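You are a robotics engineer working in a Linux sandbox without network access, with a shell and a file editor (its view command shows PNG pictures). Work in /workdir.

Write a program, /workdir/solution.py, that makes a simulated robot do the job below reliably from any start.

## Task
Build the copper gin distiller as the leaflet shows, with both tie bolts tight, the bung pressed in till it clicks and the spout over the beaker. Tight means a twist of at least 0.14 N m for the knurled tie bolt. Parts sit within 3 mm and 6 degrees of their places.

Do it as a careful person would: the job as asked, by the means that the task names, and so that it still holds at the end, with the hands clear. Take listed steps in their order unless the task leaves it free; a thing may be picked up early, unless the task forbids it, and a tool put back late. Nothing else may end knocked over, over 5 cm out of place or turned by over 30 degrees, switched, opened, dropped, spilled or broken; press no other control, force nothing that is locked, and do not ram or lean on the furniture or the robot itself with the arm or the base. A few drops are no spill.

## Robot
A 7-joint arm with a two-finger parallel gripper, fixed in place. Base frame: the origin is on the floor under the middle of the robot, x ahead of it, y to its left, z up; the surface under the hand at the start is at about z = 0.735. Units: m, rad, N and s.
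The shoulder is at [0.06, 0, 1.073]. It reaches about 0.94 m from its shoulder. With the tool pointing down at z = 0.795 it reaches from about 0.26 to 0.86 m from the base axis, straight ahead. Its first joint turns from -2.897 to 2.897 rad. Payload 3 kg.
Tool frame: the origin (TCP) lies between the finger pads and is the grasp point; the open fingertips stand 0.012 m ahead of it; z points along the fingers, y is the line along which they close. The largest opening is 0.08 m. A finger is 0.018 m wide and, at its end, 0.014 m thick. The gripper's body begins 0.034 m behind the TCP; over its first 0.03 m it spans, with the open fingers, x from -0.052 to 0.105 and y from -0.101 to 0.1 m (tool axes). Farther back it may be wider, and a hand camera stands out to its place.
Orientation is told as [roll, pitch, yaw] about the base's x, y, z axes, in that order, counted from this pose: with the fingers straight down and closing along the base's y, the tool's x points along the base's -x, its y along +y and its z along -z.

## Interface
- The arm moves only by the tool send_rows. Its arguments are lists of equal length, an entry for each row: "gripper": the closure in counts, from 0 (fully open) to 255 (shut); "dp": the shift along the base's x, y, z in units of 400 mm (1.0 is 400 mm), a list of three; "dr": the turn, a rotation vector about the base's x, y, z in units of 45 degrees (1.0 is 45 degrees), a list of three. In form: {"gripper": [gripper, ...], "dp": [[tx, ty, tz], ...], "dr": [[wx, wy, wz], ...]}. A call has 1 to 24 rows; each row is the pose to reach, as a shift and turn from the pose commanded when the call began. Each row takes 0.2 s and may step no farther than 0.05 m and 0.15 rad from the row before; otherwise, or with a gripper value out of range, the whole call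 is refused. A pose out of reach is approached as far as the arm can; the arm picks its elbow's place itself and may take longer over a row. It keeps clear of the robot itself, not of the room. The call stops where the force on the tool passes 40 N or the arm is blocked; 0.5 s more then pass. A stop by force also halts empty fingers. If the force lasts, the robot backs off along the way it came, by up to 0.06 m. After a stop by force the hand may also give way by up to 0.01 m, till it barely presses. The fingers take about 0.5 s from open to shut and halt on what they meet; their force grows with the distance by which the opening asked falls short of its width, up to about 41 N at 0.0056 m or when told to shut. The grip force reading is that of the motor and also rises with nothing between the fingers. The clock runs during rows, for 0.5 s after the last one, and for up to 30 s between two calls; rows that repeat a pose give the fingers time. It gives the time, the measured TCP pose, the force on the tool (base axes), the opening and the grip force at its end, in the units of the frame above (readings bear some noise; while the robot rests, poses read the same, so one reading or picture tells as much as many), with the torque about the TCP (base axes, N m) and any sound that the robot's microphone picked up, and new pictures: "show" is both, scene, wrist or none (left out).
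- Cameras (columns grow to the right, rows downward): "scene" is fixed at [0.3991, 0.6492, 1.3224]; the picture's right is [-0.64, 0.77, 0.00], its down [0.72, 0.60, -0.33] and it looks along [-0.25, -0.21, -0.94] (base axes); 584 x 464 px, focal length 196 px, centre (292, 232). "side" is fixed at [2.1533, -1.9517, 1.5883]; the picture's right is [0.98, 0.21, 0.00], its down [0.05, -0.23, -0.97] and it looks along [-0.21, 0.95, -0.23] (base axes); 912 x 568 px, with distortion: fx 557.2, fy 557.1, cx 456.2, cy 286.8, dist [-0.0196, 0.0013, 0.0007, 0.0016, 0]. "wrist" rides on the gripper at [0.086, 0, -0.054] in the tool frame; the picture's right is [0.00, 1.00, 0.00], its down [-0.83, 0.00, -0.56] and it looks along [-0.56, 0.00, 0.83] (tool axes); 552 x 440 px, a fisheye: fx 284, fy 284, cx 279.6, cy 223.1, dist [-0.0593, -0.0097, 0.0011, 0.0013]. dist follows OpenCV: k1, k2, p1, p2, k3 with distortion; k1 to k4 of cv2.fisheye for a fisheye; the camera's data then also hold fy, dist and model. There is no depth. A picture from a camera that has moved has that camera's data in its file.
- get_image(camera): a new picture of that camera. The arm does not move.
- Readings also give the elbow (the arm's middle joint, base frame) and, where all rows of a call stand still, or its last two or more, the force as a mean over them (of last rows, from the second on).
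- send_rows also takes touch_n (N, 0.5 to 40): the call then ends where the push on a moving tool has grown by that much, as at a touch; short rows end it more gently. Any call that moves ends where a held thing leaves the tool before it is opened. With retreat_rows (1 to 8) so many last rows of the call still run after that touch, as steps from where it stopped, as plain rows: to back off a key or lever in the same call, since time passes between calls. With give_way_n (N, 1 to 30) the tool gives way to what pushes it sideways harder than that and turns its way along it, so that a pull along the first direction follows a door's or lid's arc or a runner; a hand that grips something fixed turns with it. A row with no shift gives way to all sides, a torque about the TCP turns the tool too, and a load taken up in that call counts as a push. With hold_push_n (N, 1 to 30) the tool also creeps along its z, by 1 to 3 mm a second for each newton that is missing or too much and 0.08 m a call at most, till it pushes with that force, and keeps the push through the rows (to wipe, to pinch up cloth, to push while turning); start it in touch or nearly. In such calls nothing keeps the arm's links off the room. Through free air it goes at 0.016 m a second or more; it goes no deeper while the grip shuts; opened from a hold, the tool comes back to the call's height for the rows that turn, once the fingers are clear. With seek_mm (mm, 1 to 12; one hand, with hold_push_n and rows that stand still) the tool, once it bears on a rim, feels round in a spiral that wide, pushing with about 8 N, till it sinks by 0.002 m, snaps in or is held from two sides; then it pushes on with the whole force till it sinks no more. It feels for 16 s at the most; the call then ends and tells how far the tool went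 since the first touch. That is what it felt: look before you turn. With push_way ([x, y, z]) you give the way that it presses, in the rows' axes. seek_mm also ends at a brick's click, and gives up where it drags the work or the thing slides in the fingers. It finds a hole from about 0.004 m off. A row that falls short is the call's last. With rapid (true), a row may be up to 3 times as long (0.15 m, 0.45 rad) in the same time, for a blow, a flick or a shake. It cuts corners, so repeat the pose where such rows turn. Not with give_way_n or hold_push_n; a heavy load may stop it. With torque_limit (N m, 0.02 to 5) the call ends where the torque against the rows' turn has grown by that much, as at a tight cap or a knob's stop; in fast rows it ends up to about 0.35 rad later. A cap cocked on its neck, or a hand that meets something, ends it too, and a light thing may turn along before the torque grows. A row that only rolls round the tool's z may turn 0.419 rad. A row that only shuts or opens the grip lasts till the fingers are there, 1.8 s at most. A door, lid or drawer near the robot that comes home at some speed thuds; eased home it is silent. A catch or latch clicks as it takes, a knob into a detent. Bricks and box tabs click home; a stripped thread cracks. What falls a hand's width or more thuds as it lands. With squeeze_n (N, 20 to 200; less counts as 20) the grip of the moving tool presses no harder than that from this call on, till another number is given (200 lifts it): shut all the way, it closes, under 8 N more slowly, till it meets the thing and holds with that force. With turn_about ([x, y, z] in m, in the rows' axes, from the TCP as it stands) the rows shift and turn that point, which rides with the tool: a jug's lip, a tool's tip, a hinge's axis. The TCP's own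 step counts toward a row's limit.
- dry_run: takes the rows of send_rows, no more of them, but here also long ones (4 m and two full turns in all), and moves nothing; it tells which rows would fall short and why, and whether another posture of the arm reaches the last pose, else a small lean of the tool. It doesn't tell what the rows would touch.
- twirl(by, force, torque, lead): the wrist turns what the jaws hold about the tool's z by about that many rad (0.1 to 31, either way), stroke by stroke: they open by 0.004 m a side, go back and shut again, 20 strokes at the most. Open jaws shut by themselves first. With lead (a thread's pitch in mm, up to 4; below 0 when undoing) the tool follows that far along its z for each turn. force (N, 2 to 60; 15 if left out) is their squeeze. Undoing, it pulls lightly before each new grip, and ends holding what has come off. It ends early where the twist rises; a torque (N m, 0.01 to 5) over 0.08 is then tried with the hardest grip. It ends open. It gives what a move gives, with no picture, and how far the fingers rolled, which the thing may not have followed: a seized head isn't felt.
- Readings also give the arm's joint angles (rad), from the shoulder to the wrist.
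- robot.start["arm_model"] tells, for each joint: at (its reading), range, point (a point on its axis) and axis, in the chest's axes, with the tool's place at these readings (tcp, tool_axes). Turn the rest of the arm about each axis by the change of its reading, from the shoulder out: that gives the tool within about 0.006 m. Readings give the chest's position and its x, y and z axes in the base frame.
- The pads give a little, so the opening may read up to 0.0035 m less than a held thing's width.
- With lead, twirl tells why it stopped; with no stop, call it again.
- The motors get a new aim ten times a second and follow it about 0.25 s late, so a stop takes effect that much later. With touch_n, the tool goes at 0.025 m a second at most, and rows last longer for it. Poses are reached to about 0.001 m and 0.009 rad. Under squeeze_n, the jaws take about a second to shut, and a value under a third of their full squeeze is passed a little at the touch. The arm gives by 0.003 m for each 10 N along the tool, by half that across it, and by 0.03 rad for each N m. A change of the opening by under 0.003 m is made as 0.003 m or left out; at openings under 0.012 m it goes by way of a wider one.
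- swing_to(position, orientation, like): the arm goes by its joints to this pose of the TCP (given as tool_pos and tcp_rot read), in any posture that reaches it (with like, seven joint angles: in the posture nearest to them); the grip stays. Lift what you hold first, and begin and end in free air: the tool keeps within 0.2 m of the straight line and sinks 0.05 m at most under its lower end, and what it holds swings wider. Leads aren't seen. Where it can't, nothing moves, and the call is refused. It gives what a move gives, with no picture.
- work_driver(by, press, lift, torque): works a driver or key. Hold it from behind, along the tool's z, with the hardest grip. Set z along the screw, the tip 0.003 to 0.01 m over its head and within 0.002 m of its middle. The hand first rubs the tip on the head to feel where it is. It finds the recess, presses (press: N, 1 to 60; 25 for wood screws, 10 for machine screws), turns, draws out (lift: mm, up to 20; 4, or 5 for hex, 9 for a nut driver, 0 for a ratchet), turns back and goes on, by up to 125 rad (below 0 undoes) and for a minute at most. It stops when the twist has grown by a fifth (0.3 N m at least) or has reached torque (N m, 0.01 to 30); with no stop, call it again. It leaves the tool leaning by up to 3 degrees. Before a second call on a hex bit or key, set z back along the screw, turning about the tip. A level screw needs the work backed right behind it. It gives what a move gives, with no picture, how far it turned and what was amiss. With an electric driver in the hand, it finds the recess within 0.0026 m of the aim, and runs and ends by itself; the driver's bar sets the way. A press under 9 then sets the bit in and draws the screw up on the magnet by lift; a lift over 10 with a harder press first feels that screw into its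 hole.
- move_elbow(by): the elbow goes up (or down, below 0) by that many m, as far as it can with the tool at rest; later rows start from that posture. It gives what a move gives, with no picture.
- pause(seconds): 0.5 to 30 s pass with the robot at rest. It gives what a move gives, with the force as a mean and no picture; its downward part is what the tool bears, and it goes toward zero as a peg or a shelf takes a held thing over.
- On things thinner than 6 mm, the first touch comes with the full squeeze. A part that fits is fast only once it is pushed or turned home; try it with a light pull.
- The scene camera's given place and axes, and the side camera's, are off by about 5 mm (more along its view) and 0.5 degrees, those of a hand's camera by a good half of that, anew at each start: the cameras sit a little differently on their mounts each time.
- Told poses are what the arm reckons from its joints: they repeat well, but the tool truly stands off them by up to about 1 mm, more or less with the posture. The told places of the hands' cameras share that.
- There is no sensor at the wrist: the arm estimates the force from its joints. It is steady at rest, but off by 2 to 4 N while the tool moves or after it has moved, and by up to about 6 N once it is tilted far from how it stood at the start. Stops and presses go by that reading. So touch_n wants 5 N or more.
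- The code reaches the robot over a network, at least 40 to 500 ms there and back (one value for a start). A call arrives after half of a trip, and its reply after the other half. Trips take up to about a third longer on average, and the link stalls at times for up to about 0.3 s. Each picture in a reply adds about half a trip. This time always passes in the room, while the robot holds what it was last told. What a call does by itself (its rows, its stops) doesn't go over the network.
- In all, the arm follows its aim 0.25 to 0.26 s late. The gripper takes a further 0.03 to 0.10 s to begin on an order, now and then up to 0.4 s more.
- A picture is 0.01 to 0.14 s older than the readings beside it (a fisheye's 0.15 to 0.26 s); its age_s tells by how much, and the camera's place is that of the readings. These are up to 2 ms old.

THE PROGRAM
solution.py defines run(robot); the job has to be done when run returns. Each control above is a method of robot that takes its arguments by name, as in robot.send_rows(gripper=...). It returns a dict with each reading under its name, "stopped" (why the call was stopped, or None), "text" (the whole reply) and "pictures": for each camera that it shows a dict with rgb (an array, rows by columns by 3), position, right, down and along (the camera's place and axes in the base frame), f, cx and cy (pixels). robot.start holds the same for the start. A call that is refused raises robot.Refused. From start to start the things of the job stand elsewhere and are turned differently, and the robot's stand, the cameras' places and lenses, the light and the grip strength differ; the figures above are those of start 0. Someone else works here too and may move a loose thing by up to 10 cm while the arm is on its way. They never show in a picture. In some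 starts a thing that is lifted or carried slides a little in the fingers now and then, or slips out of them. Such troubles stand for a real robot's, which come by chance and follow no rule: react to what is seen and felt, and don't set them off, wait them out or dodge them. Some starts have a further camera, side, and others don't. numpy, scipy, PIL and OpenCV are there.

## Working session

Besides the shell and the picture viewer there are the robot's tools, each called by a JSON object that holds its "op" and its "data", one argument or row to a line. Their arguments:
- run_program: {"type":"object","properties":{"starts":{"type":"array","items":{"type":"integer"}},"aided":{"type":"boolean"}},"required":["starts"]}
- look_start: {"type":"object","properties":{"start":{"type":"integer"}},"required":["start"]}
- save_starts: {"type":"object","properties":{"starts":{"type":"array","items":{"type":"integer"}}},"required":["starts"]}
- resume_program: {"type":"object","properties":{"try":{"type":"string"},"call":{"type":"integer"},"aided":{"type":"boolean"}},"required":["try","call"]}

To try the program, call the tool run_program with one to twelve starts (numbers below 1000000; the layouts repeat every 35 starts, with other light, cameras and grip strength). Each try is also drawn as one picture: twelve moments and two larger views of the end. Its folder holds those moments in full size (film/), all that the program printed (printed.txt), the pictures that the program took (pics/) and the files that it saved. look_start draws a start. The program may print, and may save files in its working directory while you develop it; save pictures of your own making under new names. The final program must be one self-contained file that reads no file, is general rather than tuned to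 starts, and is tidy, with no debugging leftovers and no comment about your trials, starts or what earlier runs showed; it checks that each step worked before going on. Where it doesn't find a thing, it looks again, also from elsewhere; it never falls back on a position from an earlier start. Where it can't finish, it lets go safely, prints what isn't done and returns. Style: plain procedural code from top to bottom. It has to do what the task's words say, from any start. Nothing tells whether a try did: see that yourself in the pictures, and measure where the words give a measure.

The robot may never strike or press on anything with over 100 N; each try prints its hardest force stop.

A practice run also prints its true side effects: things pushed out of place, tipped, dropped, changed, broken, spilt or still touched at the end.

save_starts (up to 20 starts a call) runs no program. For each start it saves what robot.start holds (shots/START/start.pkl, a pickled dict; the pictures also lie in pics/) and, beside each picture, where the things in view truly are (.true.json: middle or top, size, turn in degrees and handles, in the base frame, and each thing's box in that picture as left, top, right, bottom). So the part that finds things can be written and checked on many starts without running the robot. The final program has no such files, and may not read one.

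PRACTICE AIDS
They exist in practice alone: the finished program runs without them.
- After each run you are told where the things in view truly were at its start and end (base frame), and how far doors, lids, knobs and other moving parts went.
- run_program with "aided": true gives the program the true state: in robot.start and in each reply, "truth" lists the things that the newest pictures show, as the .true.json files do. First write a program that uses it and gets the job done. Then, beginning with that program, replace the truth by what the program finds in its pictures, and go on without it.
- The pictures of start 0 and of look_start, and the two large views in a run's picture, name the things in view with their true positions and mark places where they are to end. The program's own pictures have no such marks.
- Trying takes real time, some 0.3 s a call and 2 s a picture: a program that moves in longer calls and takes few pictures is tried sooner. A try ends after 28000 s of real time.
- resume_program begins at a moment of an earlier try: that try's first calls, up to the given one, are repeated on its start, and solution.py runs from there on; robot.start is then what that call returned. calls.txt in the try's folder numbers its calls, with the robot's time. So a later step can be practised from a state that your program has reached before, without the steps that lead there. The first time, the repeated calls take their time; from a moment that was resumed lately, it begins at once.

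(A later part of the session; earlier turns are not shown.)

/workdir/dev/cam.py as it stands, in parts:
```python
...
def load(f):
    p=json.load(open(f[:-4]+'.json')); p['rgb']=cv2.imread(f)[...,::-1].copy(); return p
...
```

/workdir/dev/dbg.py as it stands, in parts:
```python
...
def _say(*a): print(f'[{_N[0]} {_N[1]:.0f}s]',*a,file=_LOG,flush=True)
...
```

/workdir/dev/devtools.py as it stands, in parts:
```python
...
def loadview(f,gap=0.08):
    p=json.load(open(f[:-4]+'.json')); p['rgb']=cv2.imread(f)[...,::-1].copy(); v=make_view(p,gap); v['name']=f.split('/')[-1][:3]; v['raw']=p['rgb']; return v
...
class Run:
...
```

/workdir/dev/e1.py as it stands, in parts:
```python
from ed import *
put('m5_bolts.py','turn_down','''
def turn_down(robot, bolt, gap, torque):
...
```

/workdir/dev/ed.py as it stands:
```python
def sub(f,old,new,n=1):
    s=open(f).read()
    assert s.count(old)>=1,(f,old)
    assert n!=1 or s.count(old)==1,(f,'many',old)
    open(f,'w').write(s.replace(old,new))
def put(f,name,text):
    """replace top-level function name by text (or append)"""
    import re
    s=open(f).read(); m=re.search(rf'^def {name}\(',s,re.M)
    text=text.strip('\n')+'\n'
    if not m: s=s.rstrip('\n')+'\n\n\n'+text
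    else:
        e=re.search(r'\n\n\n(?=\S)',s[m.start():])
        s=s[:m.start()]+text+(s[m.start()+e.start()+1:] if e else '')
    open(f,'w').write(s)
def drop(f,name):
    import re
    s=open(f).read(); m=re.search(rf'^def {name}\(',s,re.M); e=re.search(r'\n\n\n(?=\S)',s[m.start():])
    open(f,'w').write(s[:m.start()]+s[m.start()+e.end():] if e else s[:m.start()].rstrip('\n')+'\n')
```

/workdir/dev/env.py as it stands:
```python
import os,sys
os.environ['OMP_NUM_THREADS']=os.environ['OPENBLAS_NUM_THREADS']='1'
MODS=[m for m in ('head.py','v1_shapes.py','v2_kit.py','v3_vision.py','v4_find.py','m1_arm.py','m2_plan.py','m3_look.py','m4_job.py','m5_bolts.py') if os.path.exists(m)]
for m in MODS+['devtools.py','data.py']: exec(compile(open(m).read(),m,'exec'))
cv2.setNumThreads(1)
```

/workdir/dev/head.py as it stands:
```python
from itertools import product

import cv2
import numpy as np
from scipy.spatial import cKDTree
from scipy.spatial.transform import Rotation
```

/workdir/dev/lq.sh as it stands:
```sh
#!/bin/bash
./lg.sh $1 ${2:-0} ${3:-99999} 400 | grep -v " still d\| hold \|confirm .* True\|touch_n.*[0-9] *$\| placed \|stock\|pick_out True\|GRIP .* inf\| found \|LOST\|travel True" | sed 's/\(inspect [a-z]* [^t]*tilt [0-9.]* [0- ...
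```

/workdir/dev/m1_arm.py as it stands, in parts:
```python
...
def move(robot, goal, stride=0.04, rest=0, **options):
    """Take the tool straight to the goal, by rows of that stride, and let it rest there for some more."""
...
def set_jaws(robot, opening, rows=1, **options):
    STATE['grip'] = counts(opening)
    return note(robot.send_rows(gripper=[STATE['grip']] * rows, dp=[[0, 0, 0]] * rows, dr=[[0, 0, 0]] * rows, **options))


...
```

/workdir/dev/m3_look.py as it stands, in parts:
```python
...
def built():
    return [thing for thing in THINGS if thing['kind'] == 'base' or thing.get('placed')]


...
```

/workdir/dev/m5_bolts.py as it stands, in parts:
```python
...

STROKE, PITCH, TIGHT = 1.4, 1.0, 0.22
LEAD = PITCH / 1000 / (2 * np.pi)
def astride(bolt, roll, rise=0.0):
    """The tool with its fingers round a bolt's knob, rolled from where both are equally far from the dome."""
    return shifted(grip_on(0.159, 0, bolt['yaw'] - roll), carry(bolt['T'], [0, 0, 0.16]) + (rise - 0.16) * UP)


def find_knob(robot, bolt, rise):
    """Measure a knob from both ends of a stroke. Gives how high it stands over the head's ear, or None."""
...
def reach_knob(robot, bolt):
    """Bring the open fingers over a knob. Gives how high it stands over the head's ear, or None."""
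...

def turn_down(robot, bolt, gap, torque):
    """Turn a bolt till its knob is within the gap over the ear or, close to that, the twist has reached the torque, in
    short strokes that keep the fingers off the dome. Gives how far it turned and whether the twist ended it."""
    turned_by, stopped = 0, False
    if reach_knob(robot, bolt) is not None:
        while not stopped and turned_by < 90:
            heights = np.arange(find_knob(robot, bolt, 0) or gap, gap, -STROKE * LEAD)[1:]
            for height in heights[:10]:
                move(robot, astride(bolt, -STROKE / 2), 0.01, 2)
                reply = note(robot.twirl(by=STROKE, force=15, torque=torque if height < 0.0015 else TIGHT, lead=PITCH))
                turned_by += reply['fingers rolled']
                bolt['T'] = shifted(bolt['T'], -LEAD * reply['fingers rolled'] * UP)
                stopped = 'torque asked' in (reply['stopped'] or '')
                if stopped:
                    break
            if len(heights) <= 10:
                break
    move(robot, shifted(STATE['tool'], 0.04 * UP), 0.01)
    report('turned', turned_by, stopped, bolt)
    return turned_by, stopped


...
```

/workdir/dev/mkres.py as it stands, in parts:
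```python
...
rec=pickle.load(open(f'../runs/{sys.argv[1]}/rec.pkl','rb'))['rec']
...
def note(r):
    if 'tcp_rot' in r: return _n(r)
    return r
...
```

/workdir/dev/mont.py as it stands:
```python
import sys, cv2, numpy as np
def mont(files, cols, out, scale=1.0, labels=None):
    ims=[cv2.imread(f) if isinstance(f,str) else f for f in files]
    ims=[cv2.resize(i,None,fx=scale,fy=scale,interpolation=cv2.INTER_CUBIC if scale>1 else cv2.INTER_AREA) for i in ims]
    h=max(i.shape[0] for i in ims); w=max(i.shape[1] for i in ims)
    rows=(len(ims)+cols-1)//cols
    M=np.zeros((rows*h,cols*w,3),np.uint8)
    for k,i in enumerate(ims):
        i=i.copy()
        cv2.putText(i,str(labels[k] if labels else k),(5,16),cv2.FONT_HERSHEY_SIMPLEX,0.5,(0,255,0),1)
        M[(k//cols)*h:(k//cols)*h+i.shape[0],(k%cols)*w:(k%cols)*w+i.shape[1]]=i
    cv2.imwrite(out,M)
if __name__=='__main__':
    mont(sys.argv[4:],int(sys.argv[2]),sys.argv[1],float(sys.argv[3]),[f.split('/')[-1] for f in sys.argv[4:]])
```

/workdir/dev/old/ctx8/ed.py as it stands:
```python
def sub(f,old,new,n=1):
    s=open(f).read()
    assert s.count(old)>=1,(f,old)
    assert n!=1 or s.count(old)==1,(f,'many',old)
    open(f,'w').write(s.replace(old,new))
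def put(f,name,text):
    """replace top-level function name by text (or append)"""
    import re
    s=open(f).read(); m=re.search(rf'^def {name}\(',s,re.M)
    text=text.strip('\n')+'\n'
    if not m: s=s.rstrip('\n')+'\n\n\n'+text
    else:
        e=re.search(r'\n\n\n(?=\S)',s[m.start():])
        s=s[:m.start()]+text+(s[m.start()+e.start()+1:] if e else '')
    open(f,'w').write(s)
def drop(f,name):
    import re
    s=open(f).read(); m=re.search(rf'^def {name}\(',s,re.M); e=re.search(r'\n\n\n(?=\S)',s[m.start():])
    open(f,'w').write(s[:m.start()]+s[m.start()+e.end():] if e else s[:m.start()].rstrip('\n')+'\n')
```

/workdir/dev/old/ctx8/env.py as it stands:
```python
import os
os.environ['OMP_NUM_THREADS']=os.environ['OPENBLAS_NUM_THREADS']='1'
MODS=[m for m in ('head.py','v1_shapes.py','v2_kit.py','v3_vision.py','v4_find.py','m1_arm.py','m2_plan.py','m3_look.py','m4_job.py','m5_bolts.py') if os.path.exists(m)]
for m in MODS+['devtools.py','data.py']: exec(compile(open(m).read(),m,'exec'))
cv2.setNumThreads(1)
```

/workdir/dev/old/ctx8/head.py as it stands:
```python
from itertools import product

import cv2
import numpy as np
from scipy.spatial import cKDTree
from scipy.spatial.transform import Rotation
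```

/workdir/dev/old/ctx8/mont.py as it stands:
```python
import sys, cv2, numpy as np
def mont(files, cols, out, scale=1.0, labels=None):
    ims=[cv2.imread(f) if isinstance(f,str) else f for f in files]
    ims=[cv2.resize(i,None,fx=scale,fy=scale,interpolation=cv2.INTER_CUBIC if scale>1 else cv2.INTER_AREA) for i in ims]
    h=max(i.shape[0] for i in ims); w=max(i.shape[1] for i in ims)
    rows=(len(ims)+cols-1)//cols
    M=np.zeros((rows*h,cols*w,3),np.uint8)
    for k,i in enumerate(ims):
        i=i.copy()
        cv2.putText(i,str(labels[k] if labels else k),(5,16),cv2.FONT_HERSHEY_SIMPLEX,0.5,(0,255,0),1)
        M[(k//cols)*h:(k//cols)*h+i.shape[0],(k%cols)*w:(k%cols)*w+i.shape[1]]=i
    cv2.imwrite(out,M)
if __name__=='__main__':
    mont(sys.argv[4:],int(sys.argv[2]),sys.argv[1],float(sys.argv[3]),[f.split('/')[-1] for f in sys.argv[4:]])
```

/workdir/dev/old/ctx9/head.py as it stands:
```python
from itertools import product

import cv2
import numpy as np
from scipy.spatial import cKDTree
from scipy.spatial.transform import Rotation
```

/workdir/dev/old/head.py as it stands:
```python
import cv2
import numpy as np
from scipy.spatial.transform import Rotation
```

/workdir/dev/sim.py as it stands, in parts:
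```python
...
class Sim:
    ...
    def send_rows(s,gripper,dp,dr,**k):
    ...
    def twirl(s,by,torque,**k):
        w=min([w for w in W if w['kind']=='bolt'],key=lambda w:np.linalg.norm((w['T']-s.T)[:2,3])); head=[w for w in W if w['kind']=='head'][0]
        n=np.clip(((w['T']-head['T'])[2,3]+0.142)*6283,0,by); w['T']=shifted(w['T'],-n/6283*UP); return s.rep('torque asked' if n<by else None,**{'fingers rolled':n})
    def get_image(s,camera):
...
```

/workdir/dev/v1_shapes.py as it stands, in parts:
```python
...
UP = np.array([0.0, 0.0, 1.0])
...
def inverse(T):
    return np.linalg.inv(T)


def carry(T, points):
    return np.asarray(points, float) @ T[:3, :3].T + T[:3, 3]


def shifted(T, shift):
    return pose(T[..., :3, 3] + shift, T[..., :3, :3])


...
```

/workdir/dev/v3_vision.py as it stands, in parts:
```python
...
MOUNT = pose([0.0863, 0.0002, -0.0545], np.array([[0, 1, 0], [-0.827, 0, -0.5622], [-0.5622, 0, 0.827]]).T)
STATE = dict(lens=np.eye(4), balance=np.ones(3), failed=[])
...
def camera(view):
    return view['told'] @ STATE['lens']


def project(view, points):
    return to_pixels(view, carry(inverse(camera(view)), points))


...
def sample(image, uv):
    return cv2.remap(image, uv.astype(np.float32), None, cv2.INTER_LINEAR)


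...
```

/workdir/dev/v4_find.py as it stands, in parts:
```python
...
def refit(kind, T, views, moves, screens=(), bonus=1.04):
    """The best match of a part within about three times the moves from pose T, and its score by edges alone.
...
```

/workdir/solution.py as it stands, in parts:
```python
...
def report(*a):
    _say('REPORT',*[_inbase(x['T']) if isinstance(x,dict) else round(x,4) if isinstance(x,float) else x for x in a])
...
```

```bash
cd /workdir/dev; f(){ awk -v a=$2 -v b=$3 '{n=substr($1,2)+0; if(n>=a&&n<=b)print}' ../runs/$1/log.txt | grep "twirl\|turned" | sed "s/{'force': 15, 'torque'://; s/, 'lead': 1.0}//; s/gap [0-9.]* //; s/'fingers rolled'://; s/'strokes'://; s/the twist at the wrist rose to the//; s/, /,/g; s/  */ /g; s/ [0-9]*s\]/]/" | cut -c1-140; }; f 024_start22 630 800; echo; f 024_start19 640 2000 | tail -32; grep -h "turned" ../runs/02[234]*/log.txt | awk '{printf "%s%s ", $5, substr($6,1,1); if ($5>30 && p<=30) printf "\n"; p=$5}'
```

```text
[631] twirl 0.22 F [0.3,-0.4,-2.3] M [-0.08,0.05,-0.05] { 1.396, 2} 
[633] twirl 0.22 F [-0.7,-1.4,-0.8] M [0.13,0.0,-0.06] { 1.396, 2} 
[635] twirl 0.1 F [0.3,-0.9,-1.1] M [-0.06,0.08,-0.14] { 1.396, 2} 
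[641] twirl 0.1 F [-0.5,-0.5,-1.6] M [-0.06,-0.16,-0.03] { 0.716, 2} torque asked for
[642] REPORT turned 42.596 True [1.3,-45.9,78.4] tilt 0.6
[656] twirl 0.1 F [0.0,-0.3,-1.6] M [-0.03,-0.11,-0.16] { 0.035, 2} torque asked for
[657] REPORT turned 0.035 True [1.4,-46.0,78.6] tilt 0.6
[671] twirl 0.22 F [-0.4,1.1,-1.1] M [-0.28,0.17,-0.22] { 1.396, 2} 
[673] twirl 0.22 F [-0.2,-0.4,-1.4] M [-0.08,0.07,0.11] { 1.396, 2} 
[675] twirl 0.22 F [0.9,-1.1,-1.4] M [-0.17,-0.03,-0.16] { 1.396, 2} 
[677] twirl 0.22 F [-0.8,-1.8,-1.6] M [0.0,-0.19,0.1] { 0.035, 2} torque asked for
[678] REPORT turned 4.223 True [-0.8,46.1,77.2] tilt 0.1
[692] twirl 0.22 F [-0.3,-0.3,-2.6] M [0.13,-0.06,-0.11] { 1.396, 2} 
[694] twirl 0.22 F [-4.0,-1.0,0.0] M [0.03,-0.09,0.06] { 1.396, 3} 
[696] twirl 0.22 F [-1.6,-0.3,-1.1] M [-0.08,-0.1,-0.07] { 1.012, 4} torque asked for
[697] REPORT turned 3.804 True [1.4,-45.9,78.1] tilt 0.6
[711] twirl 0.22 F [-0.7,-0.9,-0.8] M [0.09,-0.12,-0.26] { 1.396, 4} 
[713] twirl 0.22 F [-0.8,-0.1,-1.6] M [0.03,-0.03,-0.18] { 1.396, 2} 
[715] twirl 0.22 F [-1.7,-1.5,-2.4] M [0.2,-0.4,-0.21] { 1.396, 2} 
[717] twirl 0.22 F [-0.3,-1.7,-1.1] M [0.24,0.02,-0.21] { 1.396, 2} 
[719] twirl 0.22 F [-0.2,-0.8,-1.3] M [-0.14,-0.07,-0.15] { 1.396, 4} 
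[721] twirl 0.22 F [-1.4,-1.1,-2.3] M [0.03,-0.19,-0.25] { 1.396, 2} 
[723] twirl 0.22 F [-1.6,-1.3,-2.0] M [0.1,-0.09,-0.14] { 1.396, 2} 
[725] twirl 0.22 F [-1.8,0.1,-1.7] M [-0.18,-0.22,-0.26] { 1.012, 5} torque asked for
[726] REPORT turned 10.784 True [-0.9,45.9,76.5] tilt 0.1
[740] twirl 0.22 F [-0.3,-0.5,-2.6] M [-0.07,-0.05,-0.02] { 0.541, 2} torque asked for
[741] REPORT turned 0.541 True [1.4,-45.4,78.1] tilt 0.6
[755] twirl 0.22 F [-0.7,-1.2,-1.5] M [0.03,-0.23,-0.13] { 1.396, 2} 
[757] twirl 0.22 F [-0.5,-0.8,-1.7] M [-0.01,-0.06,-0.23] { 0.995, 4} torque asked for
[758] REPORT turned 2.391 True [-0.7,46.5,77.5] tilt 0.1
[772] twirl 0.22 F [-1.7,-0.8,-1.1] M [0.04,-0.1,-0.05] { 1.396, 2} 
[774] twirl 0.22 F [-1.5,-0.4,-1.6] M [-0.06,-0.23,-0.17] { 1.396, 2} 
[776] twirl 0.22 F [-1.1,-1.5,-1.6] M [-0.1,-0.15,-0.08] { 0.035, 2} torque asked for
[777] REPORT turned 2.827 True [1.3,-45.5,77.9] tilt 0.6
[791] twirl 0.22 F [-0.8,-1.0,-2.9] M [-0.09,-0.13,-0.08] { 1.396, 2} 
[793] twirl 0.22 F [-1.6,-0.2,-1.6] M [-0.11,-0.11,-0.18] { 1.396, 2} 
[795] twirl 0.22 F [-0.1,-0.5,-1.4] M [-0.03,-0.07,-0.09] { 1.396, 4} 
[797] twirl 0.22 F [-0.9,-0.3,-0.7] M [-0.06,-0.02,-0.05] { 1.012, 4} torque asked for
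[798] REPORT turned 5.2 True [-1.0,46.3,77.4] tilt 0.1

[640] twirl 0.22 F [1.8,-0.1,0.8] M [0.11,0.02,-0.12] { 1.396, 2} 
[642] twirl 0.22 F [0.8,-0.8,0.3] M [0.13,-0.12,-0.11] { 1.396, 2} 
[644] twirl 0.22 F [-0.1,-0.3,2.6] M [0.04,-0.1,-0.11] { 1.396, 2} 
[646] twirl 0.22 F [0.5,0.8,1.0] M [0.05,-0.2,-0.01] { 1.396, 2} 
[648] twirl 0.1 F [0.5,-1.3,1.2] M [0.22,-0.05,-0.05] { 0.017, 2} torque asked for
[649] REPORT turned 40.501 True [-0.8,-46.7,78.8] tilt 0.2
[664] twirl 0.22 F [-0.1,-0.2,1.2] M [0.23,-0.14,-0.08] { 1.396, 2} 
[666] twirl 0.1 F [0.2,-1.1,0.4] M [0.19,-0.16,-0.11] { 0.0, 2} torque asked for
[667] REPORT turned 1.396 True [-0.6,-47.6,78.8] tilt 0.2
[681] twirl 0.22 F [0.4,1.5,0.8] M [-0.07,-0.05,-0.14] { 0.035, 2} torque asked for
[682] REPORT turned 0.035 True [-1.3,46.0,78.1] tilt 0.4
[698] twirl 0.22 F [0.5,0.4,1.0] M [0.09,-0.16,-0.13] { 0.82, 2} torque asked for
[699] REPORT turned 0.82 True [-0.7,-47.4,78.8] tilt 0.2
[713] twirl 0.22 F [0.5,0.2,1.1] M [0.14,-0.14,-0.13] { 0.035, 2} torque asked for
[714] REPORT turned 0.035 True [-1.5,46.0,78.0] tilt 0.4
[769] twirl 0.28 F [0.1,0.8,0.6] M [0.05,-0.08,-0.06] { 0.0, 0} the jaws are shut,and hold nothing
[780] twirl 0.28 F [0.7,0.5,0.9] M [0.01,-0.07,-0.01] { 1.065, 3} torque asked for
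[791] twirl 0.34 F [0.1,1.0,1.4] M [-0.1,-0.02,-0.12] { 0.0, 0} the jaws are shut,and hold nothing
[802] twirl 0.34 F [0.4,0.9,1.8] M [0.07,-0.1,-0.03] { 1.047, 3} torque asked for
[813] twirl 0.42 F [1.4,-0.5,0.3] M [0.06,0.0,-0.03] { 0.0, 0} the jaws are shut,and hold nothing
[824] twirl 0.42 F [1.8,0.4,0.7] M [0.1,0.02,0.12] { 1.047, 3} torque asked for
[835] twirl 0.5 F [0.2,0.9,1.7] M [-0.12,-0.11,0.03] { 0.0, 0} the jaws are shut,and hold nothing
[846] twirl 0.5 F [0.8,1.0,1.9] M [0.05,-0.16,-0.02] { 1.065, 3} torque asked for
[857] twirl 0.6 F [0.7,0.1,0.5] M [0.05,-0.03,-0.06] { 0.0, 0} the jaws are shut,and hold nothing
[868] twirl 0.6 F [3.4,0.7,1.6] M [0.0,0.14,0.13] { 1.047, 3} torque asked for
44.672F 
43.276F 1.71T 1.937T 5.601T 0.035T 43.276F 
44.672F 0.314T 2.461T 0.035T 47.464F 
41.723T 0.035T 1.92T 2.338T 1.902T 0.035T 49.925T 
13.751T 1.605T 0.384T 27.362T 1.012T 0.035T 41.88F 
41.88F 3.857T 7.015T 4.205T 0.384T 2.408T 1.431T 2.391T 0.035T 48.86F 
40.501T 1.396T 0.035T 0.82T 0.035T 46.068F 
43.59T 0.035T 0.314T 5.619T 8.411T 0.035T 46.068F 
42.596T 0.035T 4.223T 3.804T 10.784T 0.541T 2.391T 2.827T 5.2T 48.86F 
27.274T 1.955T 1.71T 0.297T 
```

```bash
cd /workdir/dev; grep -h -o "'heard': [^}]*" ../runs/*/log.txt | sort | uniq -c; cat x2.py x5.py; tail -5 ../runs/024_start22/calls.txt | cut -c1-200; ls ../runs/024_start22/
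```

```text
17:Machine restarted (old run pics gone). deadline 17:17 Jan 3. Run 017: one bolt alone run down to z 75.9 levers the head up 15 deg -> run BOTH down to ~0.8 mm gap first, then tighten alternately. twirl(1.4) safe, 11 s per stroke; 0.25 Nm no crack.
     30 'heard': 'snap'
      7 'heard': 'thud'
      1 'heard': 'thud, thud', 'fingers rolled': 11.362, 'strokes': 5
_fasten=fasten
def fasten(robot): return _fasten(robot) if _S[0] in (7,) else True
_run5=_run
def _run(robot):
    _run5(robot)
    bolts=[t for t in built() if t['kind']=='bolt']
    if len(bolts)==2 and _S[0] in (19,22):
        for tq in (0.28,0.34,0.42,0.5,0.6):
            for b in bolts:
                if reach_knob(robot,b) is not None:
                    move(robot,astride(b,-STROKE/2),0.01,2); r=note(robot.twirl(by=STROKE,force=15,torque=tq,lead=PITCH)); move(robot,shifted(STATE['tool'],0.04*UP),0.01)
                    if r.get('heard'): return
904 2284.8 s send_rows
905 2285.0 s get_image
906 2287.0 s send_rows
907 2295.4 s twirl
908 2296.8 s send_rows
calls.txt
film
film.png
log.txt
pics
printed.txt
rec.pkl
solution.py
```

```bash
cd /workdir/dev; python - <<'E'
import pickle
d=pickle.load(open('../runs/024_start22/rec.pkl','rb'))
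print(set(t['name'] for k in d['truth'] for t in d['truth'][k]))
for k in (640,700,760,797):
    print(k,[t for t in d['truth'][k] if 'bolt' in t['name'] or 'head' in t['name']])
E
cat mkres.py; cat ../runs/024_start22/printed.txt | head
```

```text
{'receiving beaker', 'distiller head', 'botanical chamber', 'condenser', 'dial thermometer', 'bubble cap', 'botanical basket', 'swan neck pipe', 'sight glass', 'bubble plate'}
640 [{'name': 'distiller head', 'centre': [0.623, 0.241, 0.985], 'size': [0.058, 0.113, 0.044], 'yaw': -90.0, 'tilt': 0, 'foot_top_z': [0.963, 1.008]}]
700 [{'name': 'distiller head', 'centre': [0.623, 0.241, 0.985], 'size': [0.058, 0.113, 0.044], 'yaw': -90.0, 'tilt': 0, 'foot_top_z': [0.963, 1.007]}]
760 [{'name': 'distiller head', 'centre': [0.623, 0.241, 0.985], 'size': [0.058, 0.113, 0.044], 'yaw': -90.0, 'tilt': 0, 'foot_top_z': [0.963, 1.007]}]
797 [{'name': 'distiller head', 'centre': [0.624, 0.242, 0.985], 'size': [0.058, 0.113, 0.044], 'yaw': -90.0, 'tilt': 0, 'foot_top_z': [0.963, 1.007]}]
"""mkres.py RUN CALL [extra files]: build solution.py that resumes with the state saved at that call"""
import sys,pickle,base64,zlib,subprocess
import numpy as np
rec=pickle.load(open(f'../runs/{sys.argv[1]}/rec.pkl','rb'))['rec']
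r=[r for r in rec if r['tag']=='state' and r['call']==int(sys.argv[2])][-1]
things=[{**t,'views':[]} for t in r['things']]
things=[t for t in things if not t.get('placed')]+sorted([t for t in things if t.get('placed')],key=lambda t:t['T'][2,3])
exec(sys.argv[3] if len(sys.argv)>3 and not sys.argv[3].endswith('.py') else '')
blob=base64.b64encode(zlib.compress(pickle.dumps((things,r['state'],r['arm'])))).decode()
open('res.py','w').write(f'''import base64 as _b,zlib as _z
_t,_s,_a=_pk.loads(_z.decompress(_b.b64decode("{blob}")))
THINGS[:]=_t; STATE.update(_s); ARM.update(_a); _N[0]={sys.argv[2]}; _g=STATE['grip']
def learn_arm(start): pass
_n=note
def note(r):
    if 'tcp_rot' in r: return _n(r)
    return r
''')
subprocess.run(['python','build.py','dbg.py','res.py']+[a for a in sys.argv[3:] if a.endswith('.py')])
Not done: the tie bolts are not both tight; the condenser and the pipe are not fitted.
```

```bash
cd /workdir/dev; mkdir -p old/ctx10; cp head.py v?_*.py m?_*.py old/ctx10/; cat > x6.py <<'E'
def _mz(r): return int(round(r['torque'][2]*100))
def _stroke(robot,b,shut,steps,d,lim):
    move(robot,astride(b,-STROKE/2),0.01,2)
    out=[_mz(robot.pause(seconds=0.5)),_mz(robot.pause(seconds=0.5)),'|']
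    m0=_mz(set_jaws(robot,0 if shut else 0.035,2,squeeze_n=200)); out+=[m0,'|']
    for k in range(steps):
        r=note(robot.send_rows(gripper=[STATE['grip']],dp=[[0,0,-d*LEAD/0.4]],dr=[[0,0,-d/(np.pi/4)]])); out.append(_mz(r))
        if abs(_mz(r)-m0)>lim or r.get('heard'): break
    out+=['|',_mz(robot.pause(seconds=0.5)),_mz(robot.pause(seconds=2)),'| open',_mz(set_jaws(robot,0.035)),_mz(robot.pause(seconds=0.5))]
    _say('STROKE',shut,d,*out)
def fasten(robot):
    bolts=[t for t in built() if t['kind']=='bolt']
    for rnd in range(4):
        for b in bolts:
            reach_knob(robot,b); find_knob(robot,b,0)
            if rnd==0: _stroke(robot,b,False,14,0.1,99)
            for k in range(2): _stroke(robot,b,True,14,0.1,32 if rnd<3 else 40)
            move(robot,shifted(STATE['tool'],0.04*UP),0.01)
    return False
E
python mkres.py 024_start22 798 x6.py; sed -n 643,646p ../runs/024_start22/calls.txt
```

```text
1807 lines
643 1489.7 s send_rows
644 1490.8 s send_rows
645 1492.5 s send_rows
646 1493.7 s send_rows
```

{"op": "resume_program", "data": {
  "try": "024_start22",
  "call": 642,
  "aided": true
}}

```text
start 22: the program ran to its end; ended at 1968 s after 382 calls; force stops 0; side effects: none; picture: runs/025_start22/film.png
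truly, at the start (base frame, m): bubble plate middle [0.766, 0.22, 0.747], turned -137.0 degrees; bubble cap middle [0.541, 0.57, 0.752], turned 5.0 degrees; sight glass middle [0.658, 0.545, 0.758], turned -90.0 degrees; bubble plate middle [0.392, 0.53, 0.756], turned -139.0 degrees; bubble cap middle [0.562, 0.442, 0.752], turned -159.0 degrees; sight glass middle [0.582, 0.627, 0.758], turned 11.0 degrees; bubble plate middle [0.432, 0.36, 0.756], turned 143.0 degrees; bubble cap middle [0.478, 0.465, 0.752], turned -90.0 degrees; sight glass middle [0.478, 0.545, 0.758], turned -90.0 degrees; botanical chamber middle [0.742, -0.058, 0.755], turned 96.0 degrees; botanical basket middle [0.482, 0.143, 0.757], turned -110.0 degrees; distiller head middle [0.628, -0.085, 0.766], turned -90.0 degrees; condenser middle [0.607, -0.275, 0.822], turned -28.0 degrees; swan neck pipe middle [0.498, -0.065, 0.773], turned -90.0 degrees; dial thermometer middle [0.408, -0.133, 0.762], turned -167.0 degrees; receiving beaker middle [0.38, 0.254, 0.771], turned 176.0 degrees
truly, at the end (base frame, m): bubble plate middle [0.623, 0.241, 0.906], turned -62.0 degrees; sight glass middle [0.623, 0.241, 0.884], turned -111.0 degrees; bubble plate middle [0.623, 0.241, 0.873], turned -169.0 degrees; sight glass middle [0.622, 0.241, 0.917], turned -9.0 degrees; bubble plate middle [0.623, 0.241, 0.84], turned 142.0 degrees; sight glass middle [0.623, 0.241, 0.851], turned -176.0 degrees; botanical chamber middle [0.622, 0.242, 0.947], turned 121.0 degrees; botanical basket middle [0.621, 0.243, 0.947], turned -39.0 degrees; distiller head middle [0.623, 0.241, 0.985], turned -90.0 degrees; condenser middle [0.607, -0.275, 0.822], turned -28.0 degrees; swan neck pipe middle [0.498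, -0.065, 0.773], turned -90.0 degrees; dial thermometer middle [0.596, 0.281, 0.84], turned -142.0 degrees; receiving beaker middle [0.57, 0.117, 0.785], turned -49.0 degrees; knurled tie bolt middle [0.669, 0.241, 0.907], turned -33.0 degrees; knurled tie bolt middle [0.577, 0.241, 0.907], turned -146.0 degrees; filler bung middle [0.65, 0.28, 0.836], turned -120.0 degrees
Not done: the tie bolts are not both tight; the condenser and the pipe are not fitted.
```

```bash
cd /workdir/dev; grep "STROKE\|knob\|heard\|Error" ../runs/025_start22/log.txt | sed 's/ [0-9]*s\]/]/; s/REPORT //' | cut -c1-170
```

```text
[806] knob 0.5925 [-0.8, 46.0, 78.0] tilt 0.1
[810] knob 0.5974 [-0.7, 45.9, 78.2] tilt 0.1
[832] STROKE False 0.1 -22 -23 | -23 | -23 -14 -4 -4 -5 -1 -10 -8 -16 12 -8 -4 10 -5 | -5 -4 | open -5 -5
[841] STROKE True 0.1 -1 -1 | -12 | 36 | 10 15 | open 13 13
[851] STROKE True 0.1 -19 -19 | -17 | 8 16 | 14 5 | open -7 -8
[860] knob 0.5446 [1.3, -45.8, 78.4] tilt 0.6
[864] knob 0.5969 [1.3, -46.0, 78.5] tilt 0.6
[886] STROKE False 0.1 -19 -18 | -19 | -17 -9 -5 -24 -14 3 -13 -7 -9 -13 -7 1 -3 2 | 1 1 | open 1 2
[898] STROKE True 0.1 -18 -19 | -16 | -7 4 6 17 | 8 5 | open 5 6
[920] STROKE True 0.1 -16 -16 | -14 | 6 4 -14 4 6 -4 1 3 -11 -3 1 7 2 8 | -8 -14 | open -18 -17
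[929] knob 0.5773 [-0.8, 46.0, 78.0] tilt 0.1
[933] knob 0.5999 [-0.7, 45.8, 78.2] tilt 0.1
[942] STROKE True 0.1 -31 -31 | -28 | 17 | 6 -10 | open -9 -9
[961] STROKE True 0.1 -15 -14 | -12 | 12 2 8 2 11 3 9 -10 -16 11 28 | -2 4 | open -4 -4
[970] knob 0.5595 [1.3, -46.1, 78.2] tilt 0.6
[974] knob 0.5837 [1.4, -46.1, 78.4] tilt 0.6
[983] STROKE True 0.1 -18 -19 | -27 | 18 | 2 8 | open 5 5
[992] STROKE True 0.1 -18 -19 | -29 | 6 | -10 1 | open -6 -5
[1001] knob 0.6224 [-0.8, 45.8, 78.2] tilt 0.1
[1005] knob 0.6125 [-0.7, 45.9, 78.2] tilt 0.1
[1023] STROKE True 0.1 -9 -9 | -7 | 1 7 4 5 14 11 0 -10 -7 26 | 2 11 | open 5 5
[1041] STROKE True 0.1 -4 -4 | -7 | 19 24 12 -18 13 6 -11 -19 10 26 | 10 10 | open 6 6
[1050] knob 0.5736 [1.3, -46.2, 78.3] tilt 0.6
[1054] knob 0.5707 [1.3, -46.2, 78.2] tilt 0.6
[1076] STROKE True 0.1 -4 -4 | -5 | 12 15 19 9 6 25 14 23 19 24 11 -1 13 27 | 17 18 | open 3 2
[1091] STROKE True 0.1 2 3 | 21 | 1 3 4 22 8 2 -19 | -40 -51 | open -29 -29
[1099] knob 0.6248 [-0.9, 45.9, 78.2] tilt 0.1
[1103] knob 0.5662 [-0.8, 45.9, 78.1] tilt 0.1
[1122] STROKE True 0.1 -17 -16 | 0 | 11 17 -6 -22 3 1 2 6 -15 0 41 | 23 22 | open 7 6
[1131] STROKE True 0.1 -11 -12 | -19 | 22 | -4 18 | open -6 -6
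[1140] knob 0.5559 [1.2, -45.9, 78.3] tilt 0.6
[1144] knob 0.5965 [1.2, -45.8, 78.1] tilt 0.6
[1156] STROKE True 0.1 -3 -3 | -18 | 11 15 13 23 | 14 -3 | open -1 -1
[1178] STROKE True 0.1 0 0 | 8 | 10 -29 -5 7 32 11 -21 -30 15 20 1 -1 -18 18 | 19 -8 | open 3 3
```

```bash
cd /workdir/dev; cat > tmp.py <<'E'
import cv2,glob,numpy as np
from mont import mont
fs=sorted(glob.glob('../runs/025_start22/pics/*_wrist.png'),key=lambda f:int(f.split('/')[-1].split('_')[0]))
print(len(fs))
fs=fs[-32:]
ims=[cv2.resize(cv2.imread(fs[k])[60:200,200:360],None,fx=2.2,fy=2.2,interpolation=cv2.INTER_CUBIC) for k in (2,10,18,26)]
mont(ims,4,'m1.png')
E
python tmp.py; grep squeeze ../runs/025_start22/log.txt | awk '{print $NF}' | tr '\n' ' '
```

```text
32
0.0346 0.0214 0.0214 0.0346 0.0214 0.0214 0.0214 0.0214 0.0218 0.0218 0.0214 0.0214 0.0218 0.0218 0.0214 0.0214 0.0218 0.0218 
```

View /workdir/dev/m1.png

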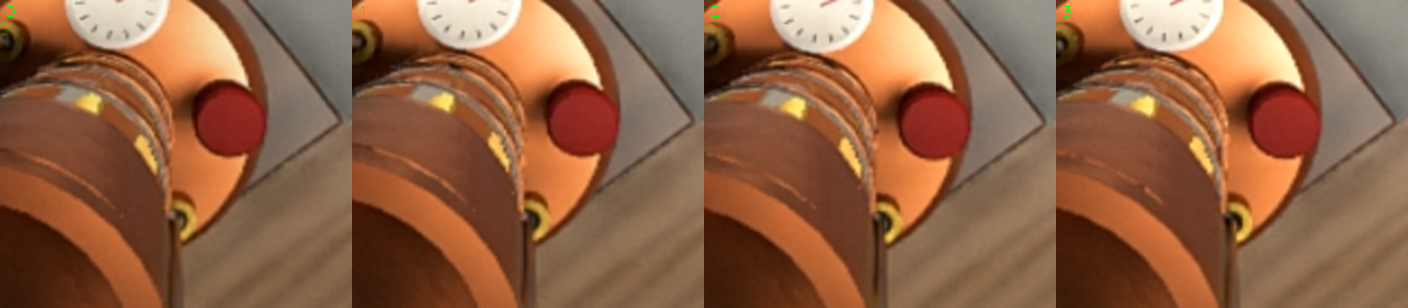

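```bash
cd /workdir/dev; sed -i 's/\[60:200,200:360\]/[235:375,200:360]/; s/(2,10,18,26)/(3,11,19,27)/' tmp.py; python tmp.py
```

```text
32
```

View /workdir/dev/m1.png

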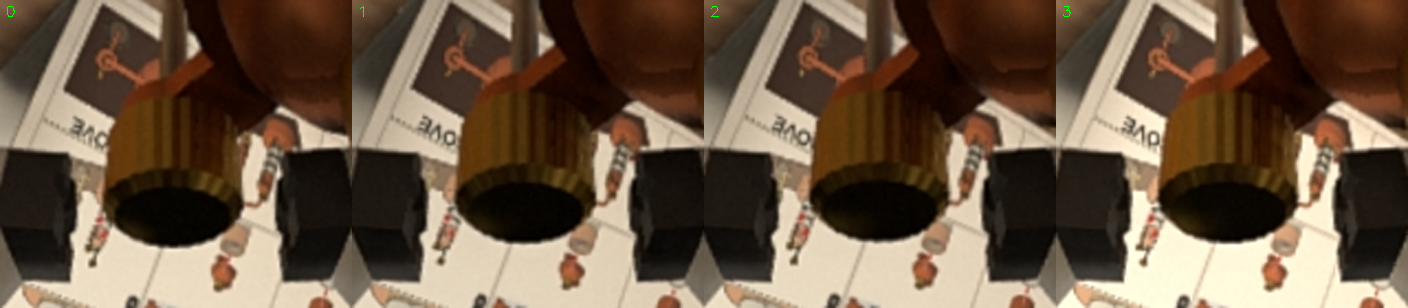

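```bash
cd /workdir/dev; cat > knurl.py <<'E'
exec(open('env.py').read())
def strip(v,T,half=0.8):
    eye=camera(v)[:3,3]-T[:3,3]; a=np.arctan2(eye[1],eye[0])+np.linspace(-half,half,161)
    c=carry(T,[0,0,0.16]); P=c+np.stack([np.c_[0.0112*np.cos(a),0.0112*np.sin(a),np.full(len(a),z)] for z in np.linspace(-0.005,0.004,10)])
    g=np.log(sample(v['raw'].astype(np.float32),project(v,P)).sum(-1)+20).mean(0)
    g=g-cv2.GaussianBlur(g[None],(0,0),12)[0]
    return a,g*np.hanning(len(g))
if __name__=='__main__':
    r=Run(sys.argv[1]); r.load([x for x in r.rec if x['tag']=='state'][-1])
    bolts=[t for t in built() if t['kind']=='bolt']; Ns=np.arange(8,50); tot=0; rows=[]
    for f in sorted(glob.glob(r.dir+'/pics/*_wrist.png'),key=lambda f:int(f.split('/')[-1].split('_')[0])):
        v=loadview(f,0.035); tcp=(v['told']@inverse(MOUNT))[:3,3]
        k=np.argmin([np.linalg.norm((b['T'][:3,3]-tcp)[:2]) for b in bolts])
        T=refit('knob',bolts[k]['T'],[v],np.diag([0.001,0.001,0.0002,0,0,0]))[1]
        a,g=strip(v,T); F=np.exp(-1j*np.outer(Ns,a))@g; tot=tot+abs(F); rows.append((k,F))
    print(dict(zip(Ns.tolist(),tot.round(0).astype(int).tolist())))
    for N in map(int,sys.argv[2:]):
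        print(N,*[f"{k}:{np.degrees(np.angle(F[N-8])):.0f}({abs(F[N-8]):.1f})"+' |'*(i%4==3) for i,(k,F) in enumerate(rows)])
E
python knurl.py 025_start22 18 20 24
```

```text
Traceback (most recent call last):
  File "/workdir/dev/knurl.py", line 9, in <module>
    r=Run(sys.argv[1]); r.load([x for x in r.rec if x['tag']=='state'][-1])
                               ~~~~~~~~~~~~~~~~~~~~~~~~~~~~~~~~~~~~~~~^^^^
IndexError: list index out of range
```

```bash
cd /workdir/dev; sed -i "s/r=Run(sys.argv\[1\]); r.load(\[x for x in r.rec if x\['tag'\]=='state'\]\[-1\])/r=Run(sys.argv[1]); r0=Run('024_start22'); r.load([x for x in r0.rec+r.rec if x['tag']=='state'][-1])/" knurl.py; python knurl.py 025_start22 18 20 24
```

```text
{8: 13, 9: 12, 10: 12, 11: 13, 12: 16, 13: 20, 14: 27, 15: 38, 16: 52, 17: 69, 18: 87, 19: 105, 20: 120, 21: 130, 22: 136, 23: 136, 24: 132, 25: 125, 26: 114, 27: 100, 28: 84, 29: 67, 30: 52, 31: 40, 32: 32, 33: 27, 34: 23, 35: 19, 36: 17, 37: 15, 38: 14, 39: 13, 40: 12, 41: 12, 42: 13, 43: 15, 44: 16, 45: 16, 46: 16, 47: 16, 48: 15, 49: 15}
18 1:-35(4.4) 1:-108(4.0) 1:-24(3.4) 1:-100(3.8) | 0:-116(2.3) 0:-74(1.4) 0:-119(2.1) 0:-85(1.7) | 1:27(4.6) 1:-23(3.2) 1:55(3.5) 1:-39(3.2) | 0:162(1.8) 0:-164(1.3) 0:164(1.8) 0:179(2.2) | 1:50(3.1) 1:-11(3.2) 1:71(3.6) 1:-18(3.3) | 0:-173(1.8) 0:-121(1.6) 0:179(2.2) 0:-150(2.0) | 1:84(4.0) 1:14(3.3) 1:102(2.8) 1:5(4.1) | 0:-141(2.1) 0:-111(1.5) 0:-131(2.3) 0:-122(1.7) |
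20 1:28(5.9) 1:-180(5.3) 1:40(5.8) 1:-175(5.4) | 0:-37(3.2) 0:-140(1.3) 0:-42(3.3) 0:-167(1.8) | 1:98(5.9) 1:-98(4.8) 1:117(5.4) 1:-106(4.9) | 0:-122(2.4) 0:129(1.3) 0:-120(2.8) 0:105(2.3) | 1:120(4.1) 1:-77(4.5) 1:136(5.2) 1:-89(4.8) | 0:-99(2.6) 0:168(1.6) 0:-104(3.3) 0:125(2.2) | 1:155(5.0) 1:-54(4.5) 1:168(4.9) 1:-60(6.0) | 0:-61(2.8) 0:180(1.4) 0:-52(3.3) 0:158(1.9) |
24 1:165(5.9) 1:30(5.3) 1:-175(8.1) 1:32(7.4) | 0:128(3.3) 0:139(0.6) 0:120(4.6) 0:-30(1.1) | 1:-113(5.8) 1:103(5.1) 1:-102(7.2) 1:104(6.5) | 0:44(2.2) 0:54(0.6) 0:41(4.0) 0:-110(0.9) | 1:-100(4.3) 1:139(4.5) 1:-79(7.0) 1:117(6.3) | 0:56(2.8) 0:68(0.7) 0:55(4.4) 0:-93(1.3) | 1:-57(4.9) 1:159(4.2) 1:-48(7.2) 1:158(7.9) | 0:104(2.7) 0:85(0.5) 0:116(4.2) 0:-56(0.9) |
```

```bash
cd /workdir/dev
cat > tmp.py <<'E'
from ed import *
sub('m5_bolts.py','STROKE, PITCH, TIGHT = 1.4, 1.0, 0.22','STROKE, PITCH, TIGHT, TOO_TIGHT = 1.4, 1.0, 0.16, 0.4')
drop('m5_bolts.py','turn_down')
put('m5_bolts.py','fasten','''def screw(robot, bolt, force, torques):
    """Turn a bolt by a stroke for each of the torques, short enough to keep the fingers off the dome. Gives the knob's
    new height over the ear, or None, and whether the twist reached a torque."""
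    felt = False
    for torque in torques:
        move(robot, astride(bolt, -STROKE / 2), 0.01, 2)
        reply = note(robot.twirl(by=STROKE, force=force, torque=torque, lead=PITCH))
        bolt['T'] = shifted(bolt['T'], -LEAD * reply['fingers rolled'] * UP)
        felt = felt or 'torque asked' in (reply['stopped'] or '')
    return find_knob(robot, bolt, 0), felt


def run_down(robot, bolt):
    """Turn a bolt till its knob is just over the ear, with a harder grip if it lags. False if it doesn't get there."""
    height = reach_knob(robot, bolt) and find_knob(robot, bolt, 0)
    for force in (15, 15, 15, 15, 15, 30, 60, 60):
        if height and height > 0.001:
            height, _ = screw(robot, bolt, force, [TOO_TIGHT] * min(10, round((height - 0.0006) / (STROKE * LEAD))))
    move(robot, shifted(STATE['tool'], 0.04 * UP), 0.01)
    report('run down', height, bolt)
    return height is not None and height <= 0.001


def tighten(robot, bolt):
    """Turn a bolt on with the hardest grip. True if the twist is there and the knob sinks no more."""
    before, after, felt = reach_knob(robot, bolt) and find_knob(robot, bolt, 0), None, False
    if before is not None:
        after, felt = screw(robot, bolt, 60, [TOO_TIGHT] * 3 + [TIGHT] * 2)
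    move(robot, shifted(STATE['tool'], 0.04 * UP), 0.01)
    report('tighten', before, after, felt, bolt)
    return felt and after is not None and before - after < 0.0004


def fasten(robot):
    """Run both bolts down before either bears on the head, which it would tip; then tighten them by turns."""
    bolts = [thing for thing in built() if thing['kind'] == 'bolt']
    if not all(run_down(robot, bolt) or run_down(robot, bolt) for bolt in bolts[::-1]):
        return False
    for bolt in bolts:
        tighten(robot, bolt)
    for _ in range(4):
        bolts = [bolt for bolt in bolts if not tighten(robot, bolt)]
    return not bolts
''')
E
python tmp.py; cat > x7.py <<'E'
_f7=fasten
def fasten(robot):
    _say('FASTEN',_f7(robot))
    for rnd in range(2):
      for b in [t for t in built() if t['kind']=='bolt']:
        reach_knob(robot,b); find_knob(robot,b,0)
        for k in range(2):
            move(robot,astride(b,-STROKE/2),0.01,2); set_jaws(robot,0,2,squeeze_n=200)
            move(robot,astride(b,STROKE/2),(0.002,0.01)[rnd]); set_jaws(robot,0.035)
        find_knob(robot,b,0); move(robot,shifted(STATE['tool'],0.04*UP),0.01)
    return False
E
python mkres.py 024_start22 798 x7.py; python -c "
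import ast;ast.parse(open('../solution.py').read())"; grep -n "TIGHT\|turn_down" *.py | grep -v "^res\|^tmp" | cut -c1-90
```

```text
1808 lines
e1.py:2:put('m5_bolts.py','turn_down','''
e1.py:3:def turn_down(robot, bolt, gap, torque):
e1.py:12:                reply = note(robot.twirl(by=STROKE, force=15, torque=torque if he
e1.py:24:sub('m5_bolts.py',"STROKE, PITCH, TIGHT = 1.4, 0.001, 0.22\n","STROKE, PITCH, TIG
m5_bolts.py:4:STROKE, PITCH, TIGHT, TOO_TIGHT = 1.4, 1.0, 0.16, 0.4
m5_bolts.py:52:            height, _ = screw(robot, bolt, force, [TOO_TIGHT] * min(10, rou
m5_bolts.py:62:        after, felt = screw(robot, bolt, 60, [TOO_TIGHT] * 3 + [TIGHT] * 2)
```

{"op": "resume_program", "data": {
  "try": "024_start22",
  "call": 642,
  "aided": true
}}

```text
start 22: the program ran to its end; ended at 2157 s after 253 calls; force stops 0; side effects: none; picture: runs/026_start22/film.png
truly, at the start (base frame, m): bubble plate middle [0.766, 0.22, 0.747], turned -137.0 degrees; bubble cap middle [0.541, 0.57, 0.752], turned 5.0 degrees; sight glass middle [0.658, 0.545, 0.758], turned -90.0 degrees; bubble plate middle [0.392, 0.53, 0.756], turned -139.0 degrees; bubble cap middle [0.562, 0.442, 0.752], turned -159.0 degrees; sight glass middle [0.582, 0.627, 0.758], turned 11.0 degrees; bubble plate middle [0.432, 0.36, 0.756], turned 143.0 degrees; bubble cap middle [0.478, 0.465, 0.752], turned -90.0 degrees; sight glass middle [0.478, 0.545, 0.758], turned -90.0 degrees; botanical chamber middle [0.742, -0.058, 0.755], turned 96.0 degrees; botanical basket middle [0.482, 0.143, 0.757], turned -110.0 degrees; distiller head middle [0.628, -0.085, 0.766], turned -90.0 degrees; condenser middle [0.607, -0.275, 0.822], turned -28.0 degrees; swan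 neck pipe middle [0.498, -0.065, 0.773], turned -90.0 degrees; dial thermometer middle [0.408, -0.133, 0.762], turned -167.0 degrees; receiving beaker middle [0.38, 0.254, 0.771], turned 176.0 degrees
truly, at the end (base frame, m): bubble plate middle [0.623, 0.241, 0.906], turned -62.0 degrees; sight glass middle [0.623, 0.242, 0.884], turned -111.0 degrees; bubble plate middle [0.623, 0.242, 0.873], turned -169.0 degrees; sight glass middle [0.623, 0.242, 0.917], turned -9.0 degrees; bubble plate middle [0.624, 0.241, 0.84], turned 142.0 degrees; sight glass middle [0.623, 0.241, 0.851], turned -176.0 degrees; botanical chamber middle [0.622, 0.242, 0.947], turned 121.0 degrees; distiller head middle [0.623, 0.242, 0.985], turned -90.0 degrees; condenser middle [0.607, -0.275, 0.822], turned -28.0 degrees; swan neck pipe middle [0.498, -0.065, 0.773], turned -90.0 degrees; dial thermometer middle [0.596, 0.281, 0.84], turned -142.0 degrees; receiving beaker middle [0.571, 0.117, 0.785], turned -49.0 degrees; knurled tie bolt middle [0.669, 0.241, 0.907], turned -30.0 degrees; knurled tie bolt middle [0.577, 0.241, 0.907], turned -155.0 degrees; filler bung middle [0.65, 0.281, 0.836], turned -120.0 degrees; distiller boiler middle [0.623, 0.194, 0.8], turned -90.0 degrees
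Not done: the tie bolts are not both tight; the condenser and the pipe are not fitted.
```

```bash
cd /workdir/dev; grep "twirl\|tighten\|run down\|FASTEN\|heard" ../runs/026_start22/log.txt | sed "s/.*'torque': \([0-9.]*\).*rolled': \([0-9.]*\), 'strokes': \([0-9]*\)} *\(the twist\)\?.*/\1:\2:\3\4/; s/the twist/T/" | tr '\n' ' ' | sed 's/tilt [0-9.]* /\n/g'; echo; python knurl.py 026_start22 22 | tail -1 | sed 's/ |//g'
```

```text
0.4:1.396:2 0.4:1.396:2 0.4:1.396:2 [821 1546s] REPORT run down 0.0009 [1.4, -46.0, 78.3] 
[834 1566s] REPORT run down 0.0007 [-0.8, 45.8, 78.1] 
0.4:1.396:2 0.4:1.396:2 0.4:1.396:2 0.16:0.384:2T 0.16:0.0:2T [861 1654s] REPORT tighten 0.0008 0.0007 True [-1.3, 46.5, 78.1] 
0.4:1.047:2T 0.4:0.297:2T 0.4:1.396:3 0.16:0.489:2T 0.16:1.396:4 [888 1774s] REPORT tighten 0.0008 0.0006 True [1.1, -45.8, 78.0] 
0.4:1.396:2 0.4:1.396:2 0.4:1.396:3 0.16:0.367:2T 0.16:0.384:2T [915 1872s] REPORT tighten 0.0007 0.0007 True [-1.4, 46.2, 78.2] 
0.4:1.396:2 0.4:1.396:2 0.4:1.396:2 0.16:0.0:2T 0.16:0.017:2T [942 1957s] REPORT tighten 0.001 0.0007 True [0.7, -45.7, 78.1] 
[942 1957s] FASTEN True 
22 1:13(2.4) 1:143(0.9) 1:33(3.7) 1:66(1.2) 1:79(3.7) 1:142(1.5) 0:91(5.5) 0:90(5.3) 0:96(6.2) 0:80(6.0) 0:87(6.4) 0:78(3.9) 0:85(6.7) 0:79(5.0) 0:135(6.8) 0:106(6.7) 1:104(2.3) 1:-146(1.3) 1:101(4.0) 1:148(1.1) 1:-146(3.1) 1:-132(1.3) 0:128(5.8) 0:120(4.0) 0:138(6.5) 0:110(5.9) 0:172(5.8) 0:140(5.8) 1:-155(2.4) 1:-23(0.8) 1:-153(3.0) 1:-132(1.9) 1:-109(3.0) 1:-98(1.4) 0:158(4.2) 0:147(4.6) 0:167(6.0) 0:143(6.1) 0:-161(6.4) 0:174(5.9) 1:-105(2.3) 1:8(1.1) 1:-114(3.0) 1:-96(1.2) 1:-54(3.3) 1:-35(1.5) 0:-175(5.5) 0:-173(5.1) 0:-166(6.4) 0:169(5.8) 0:-156(6.6) 0:175(6.6) 1:-61(2.5) 1:60(0.7) 1:-54(3.4) 1:-13(1.4) 1:-36(3.1) 1:-29(1.8)
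```

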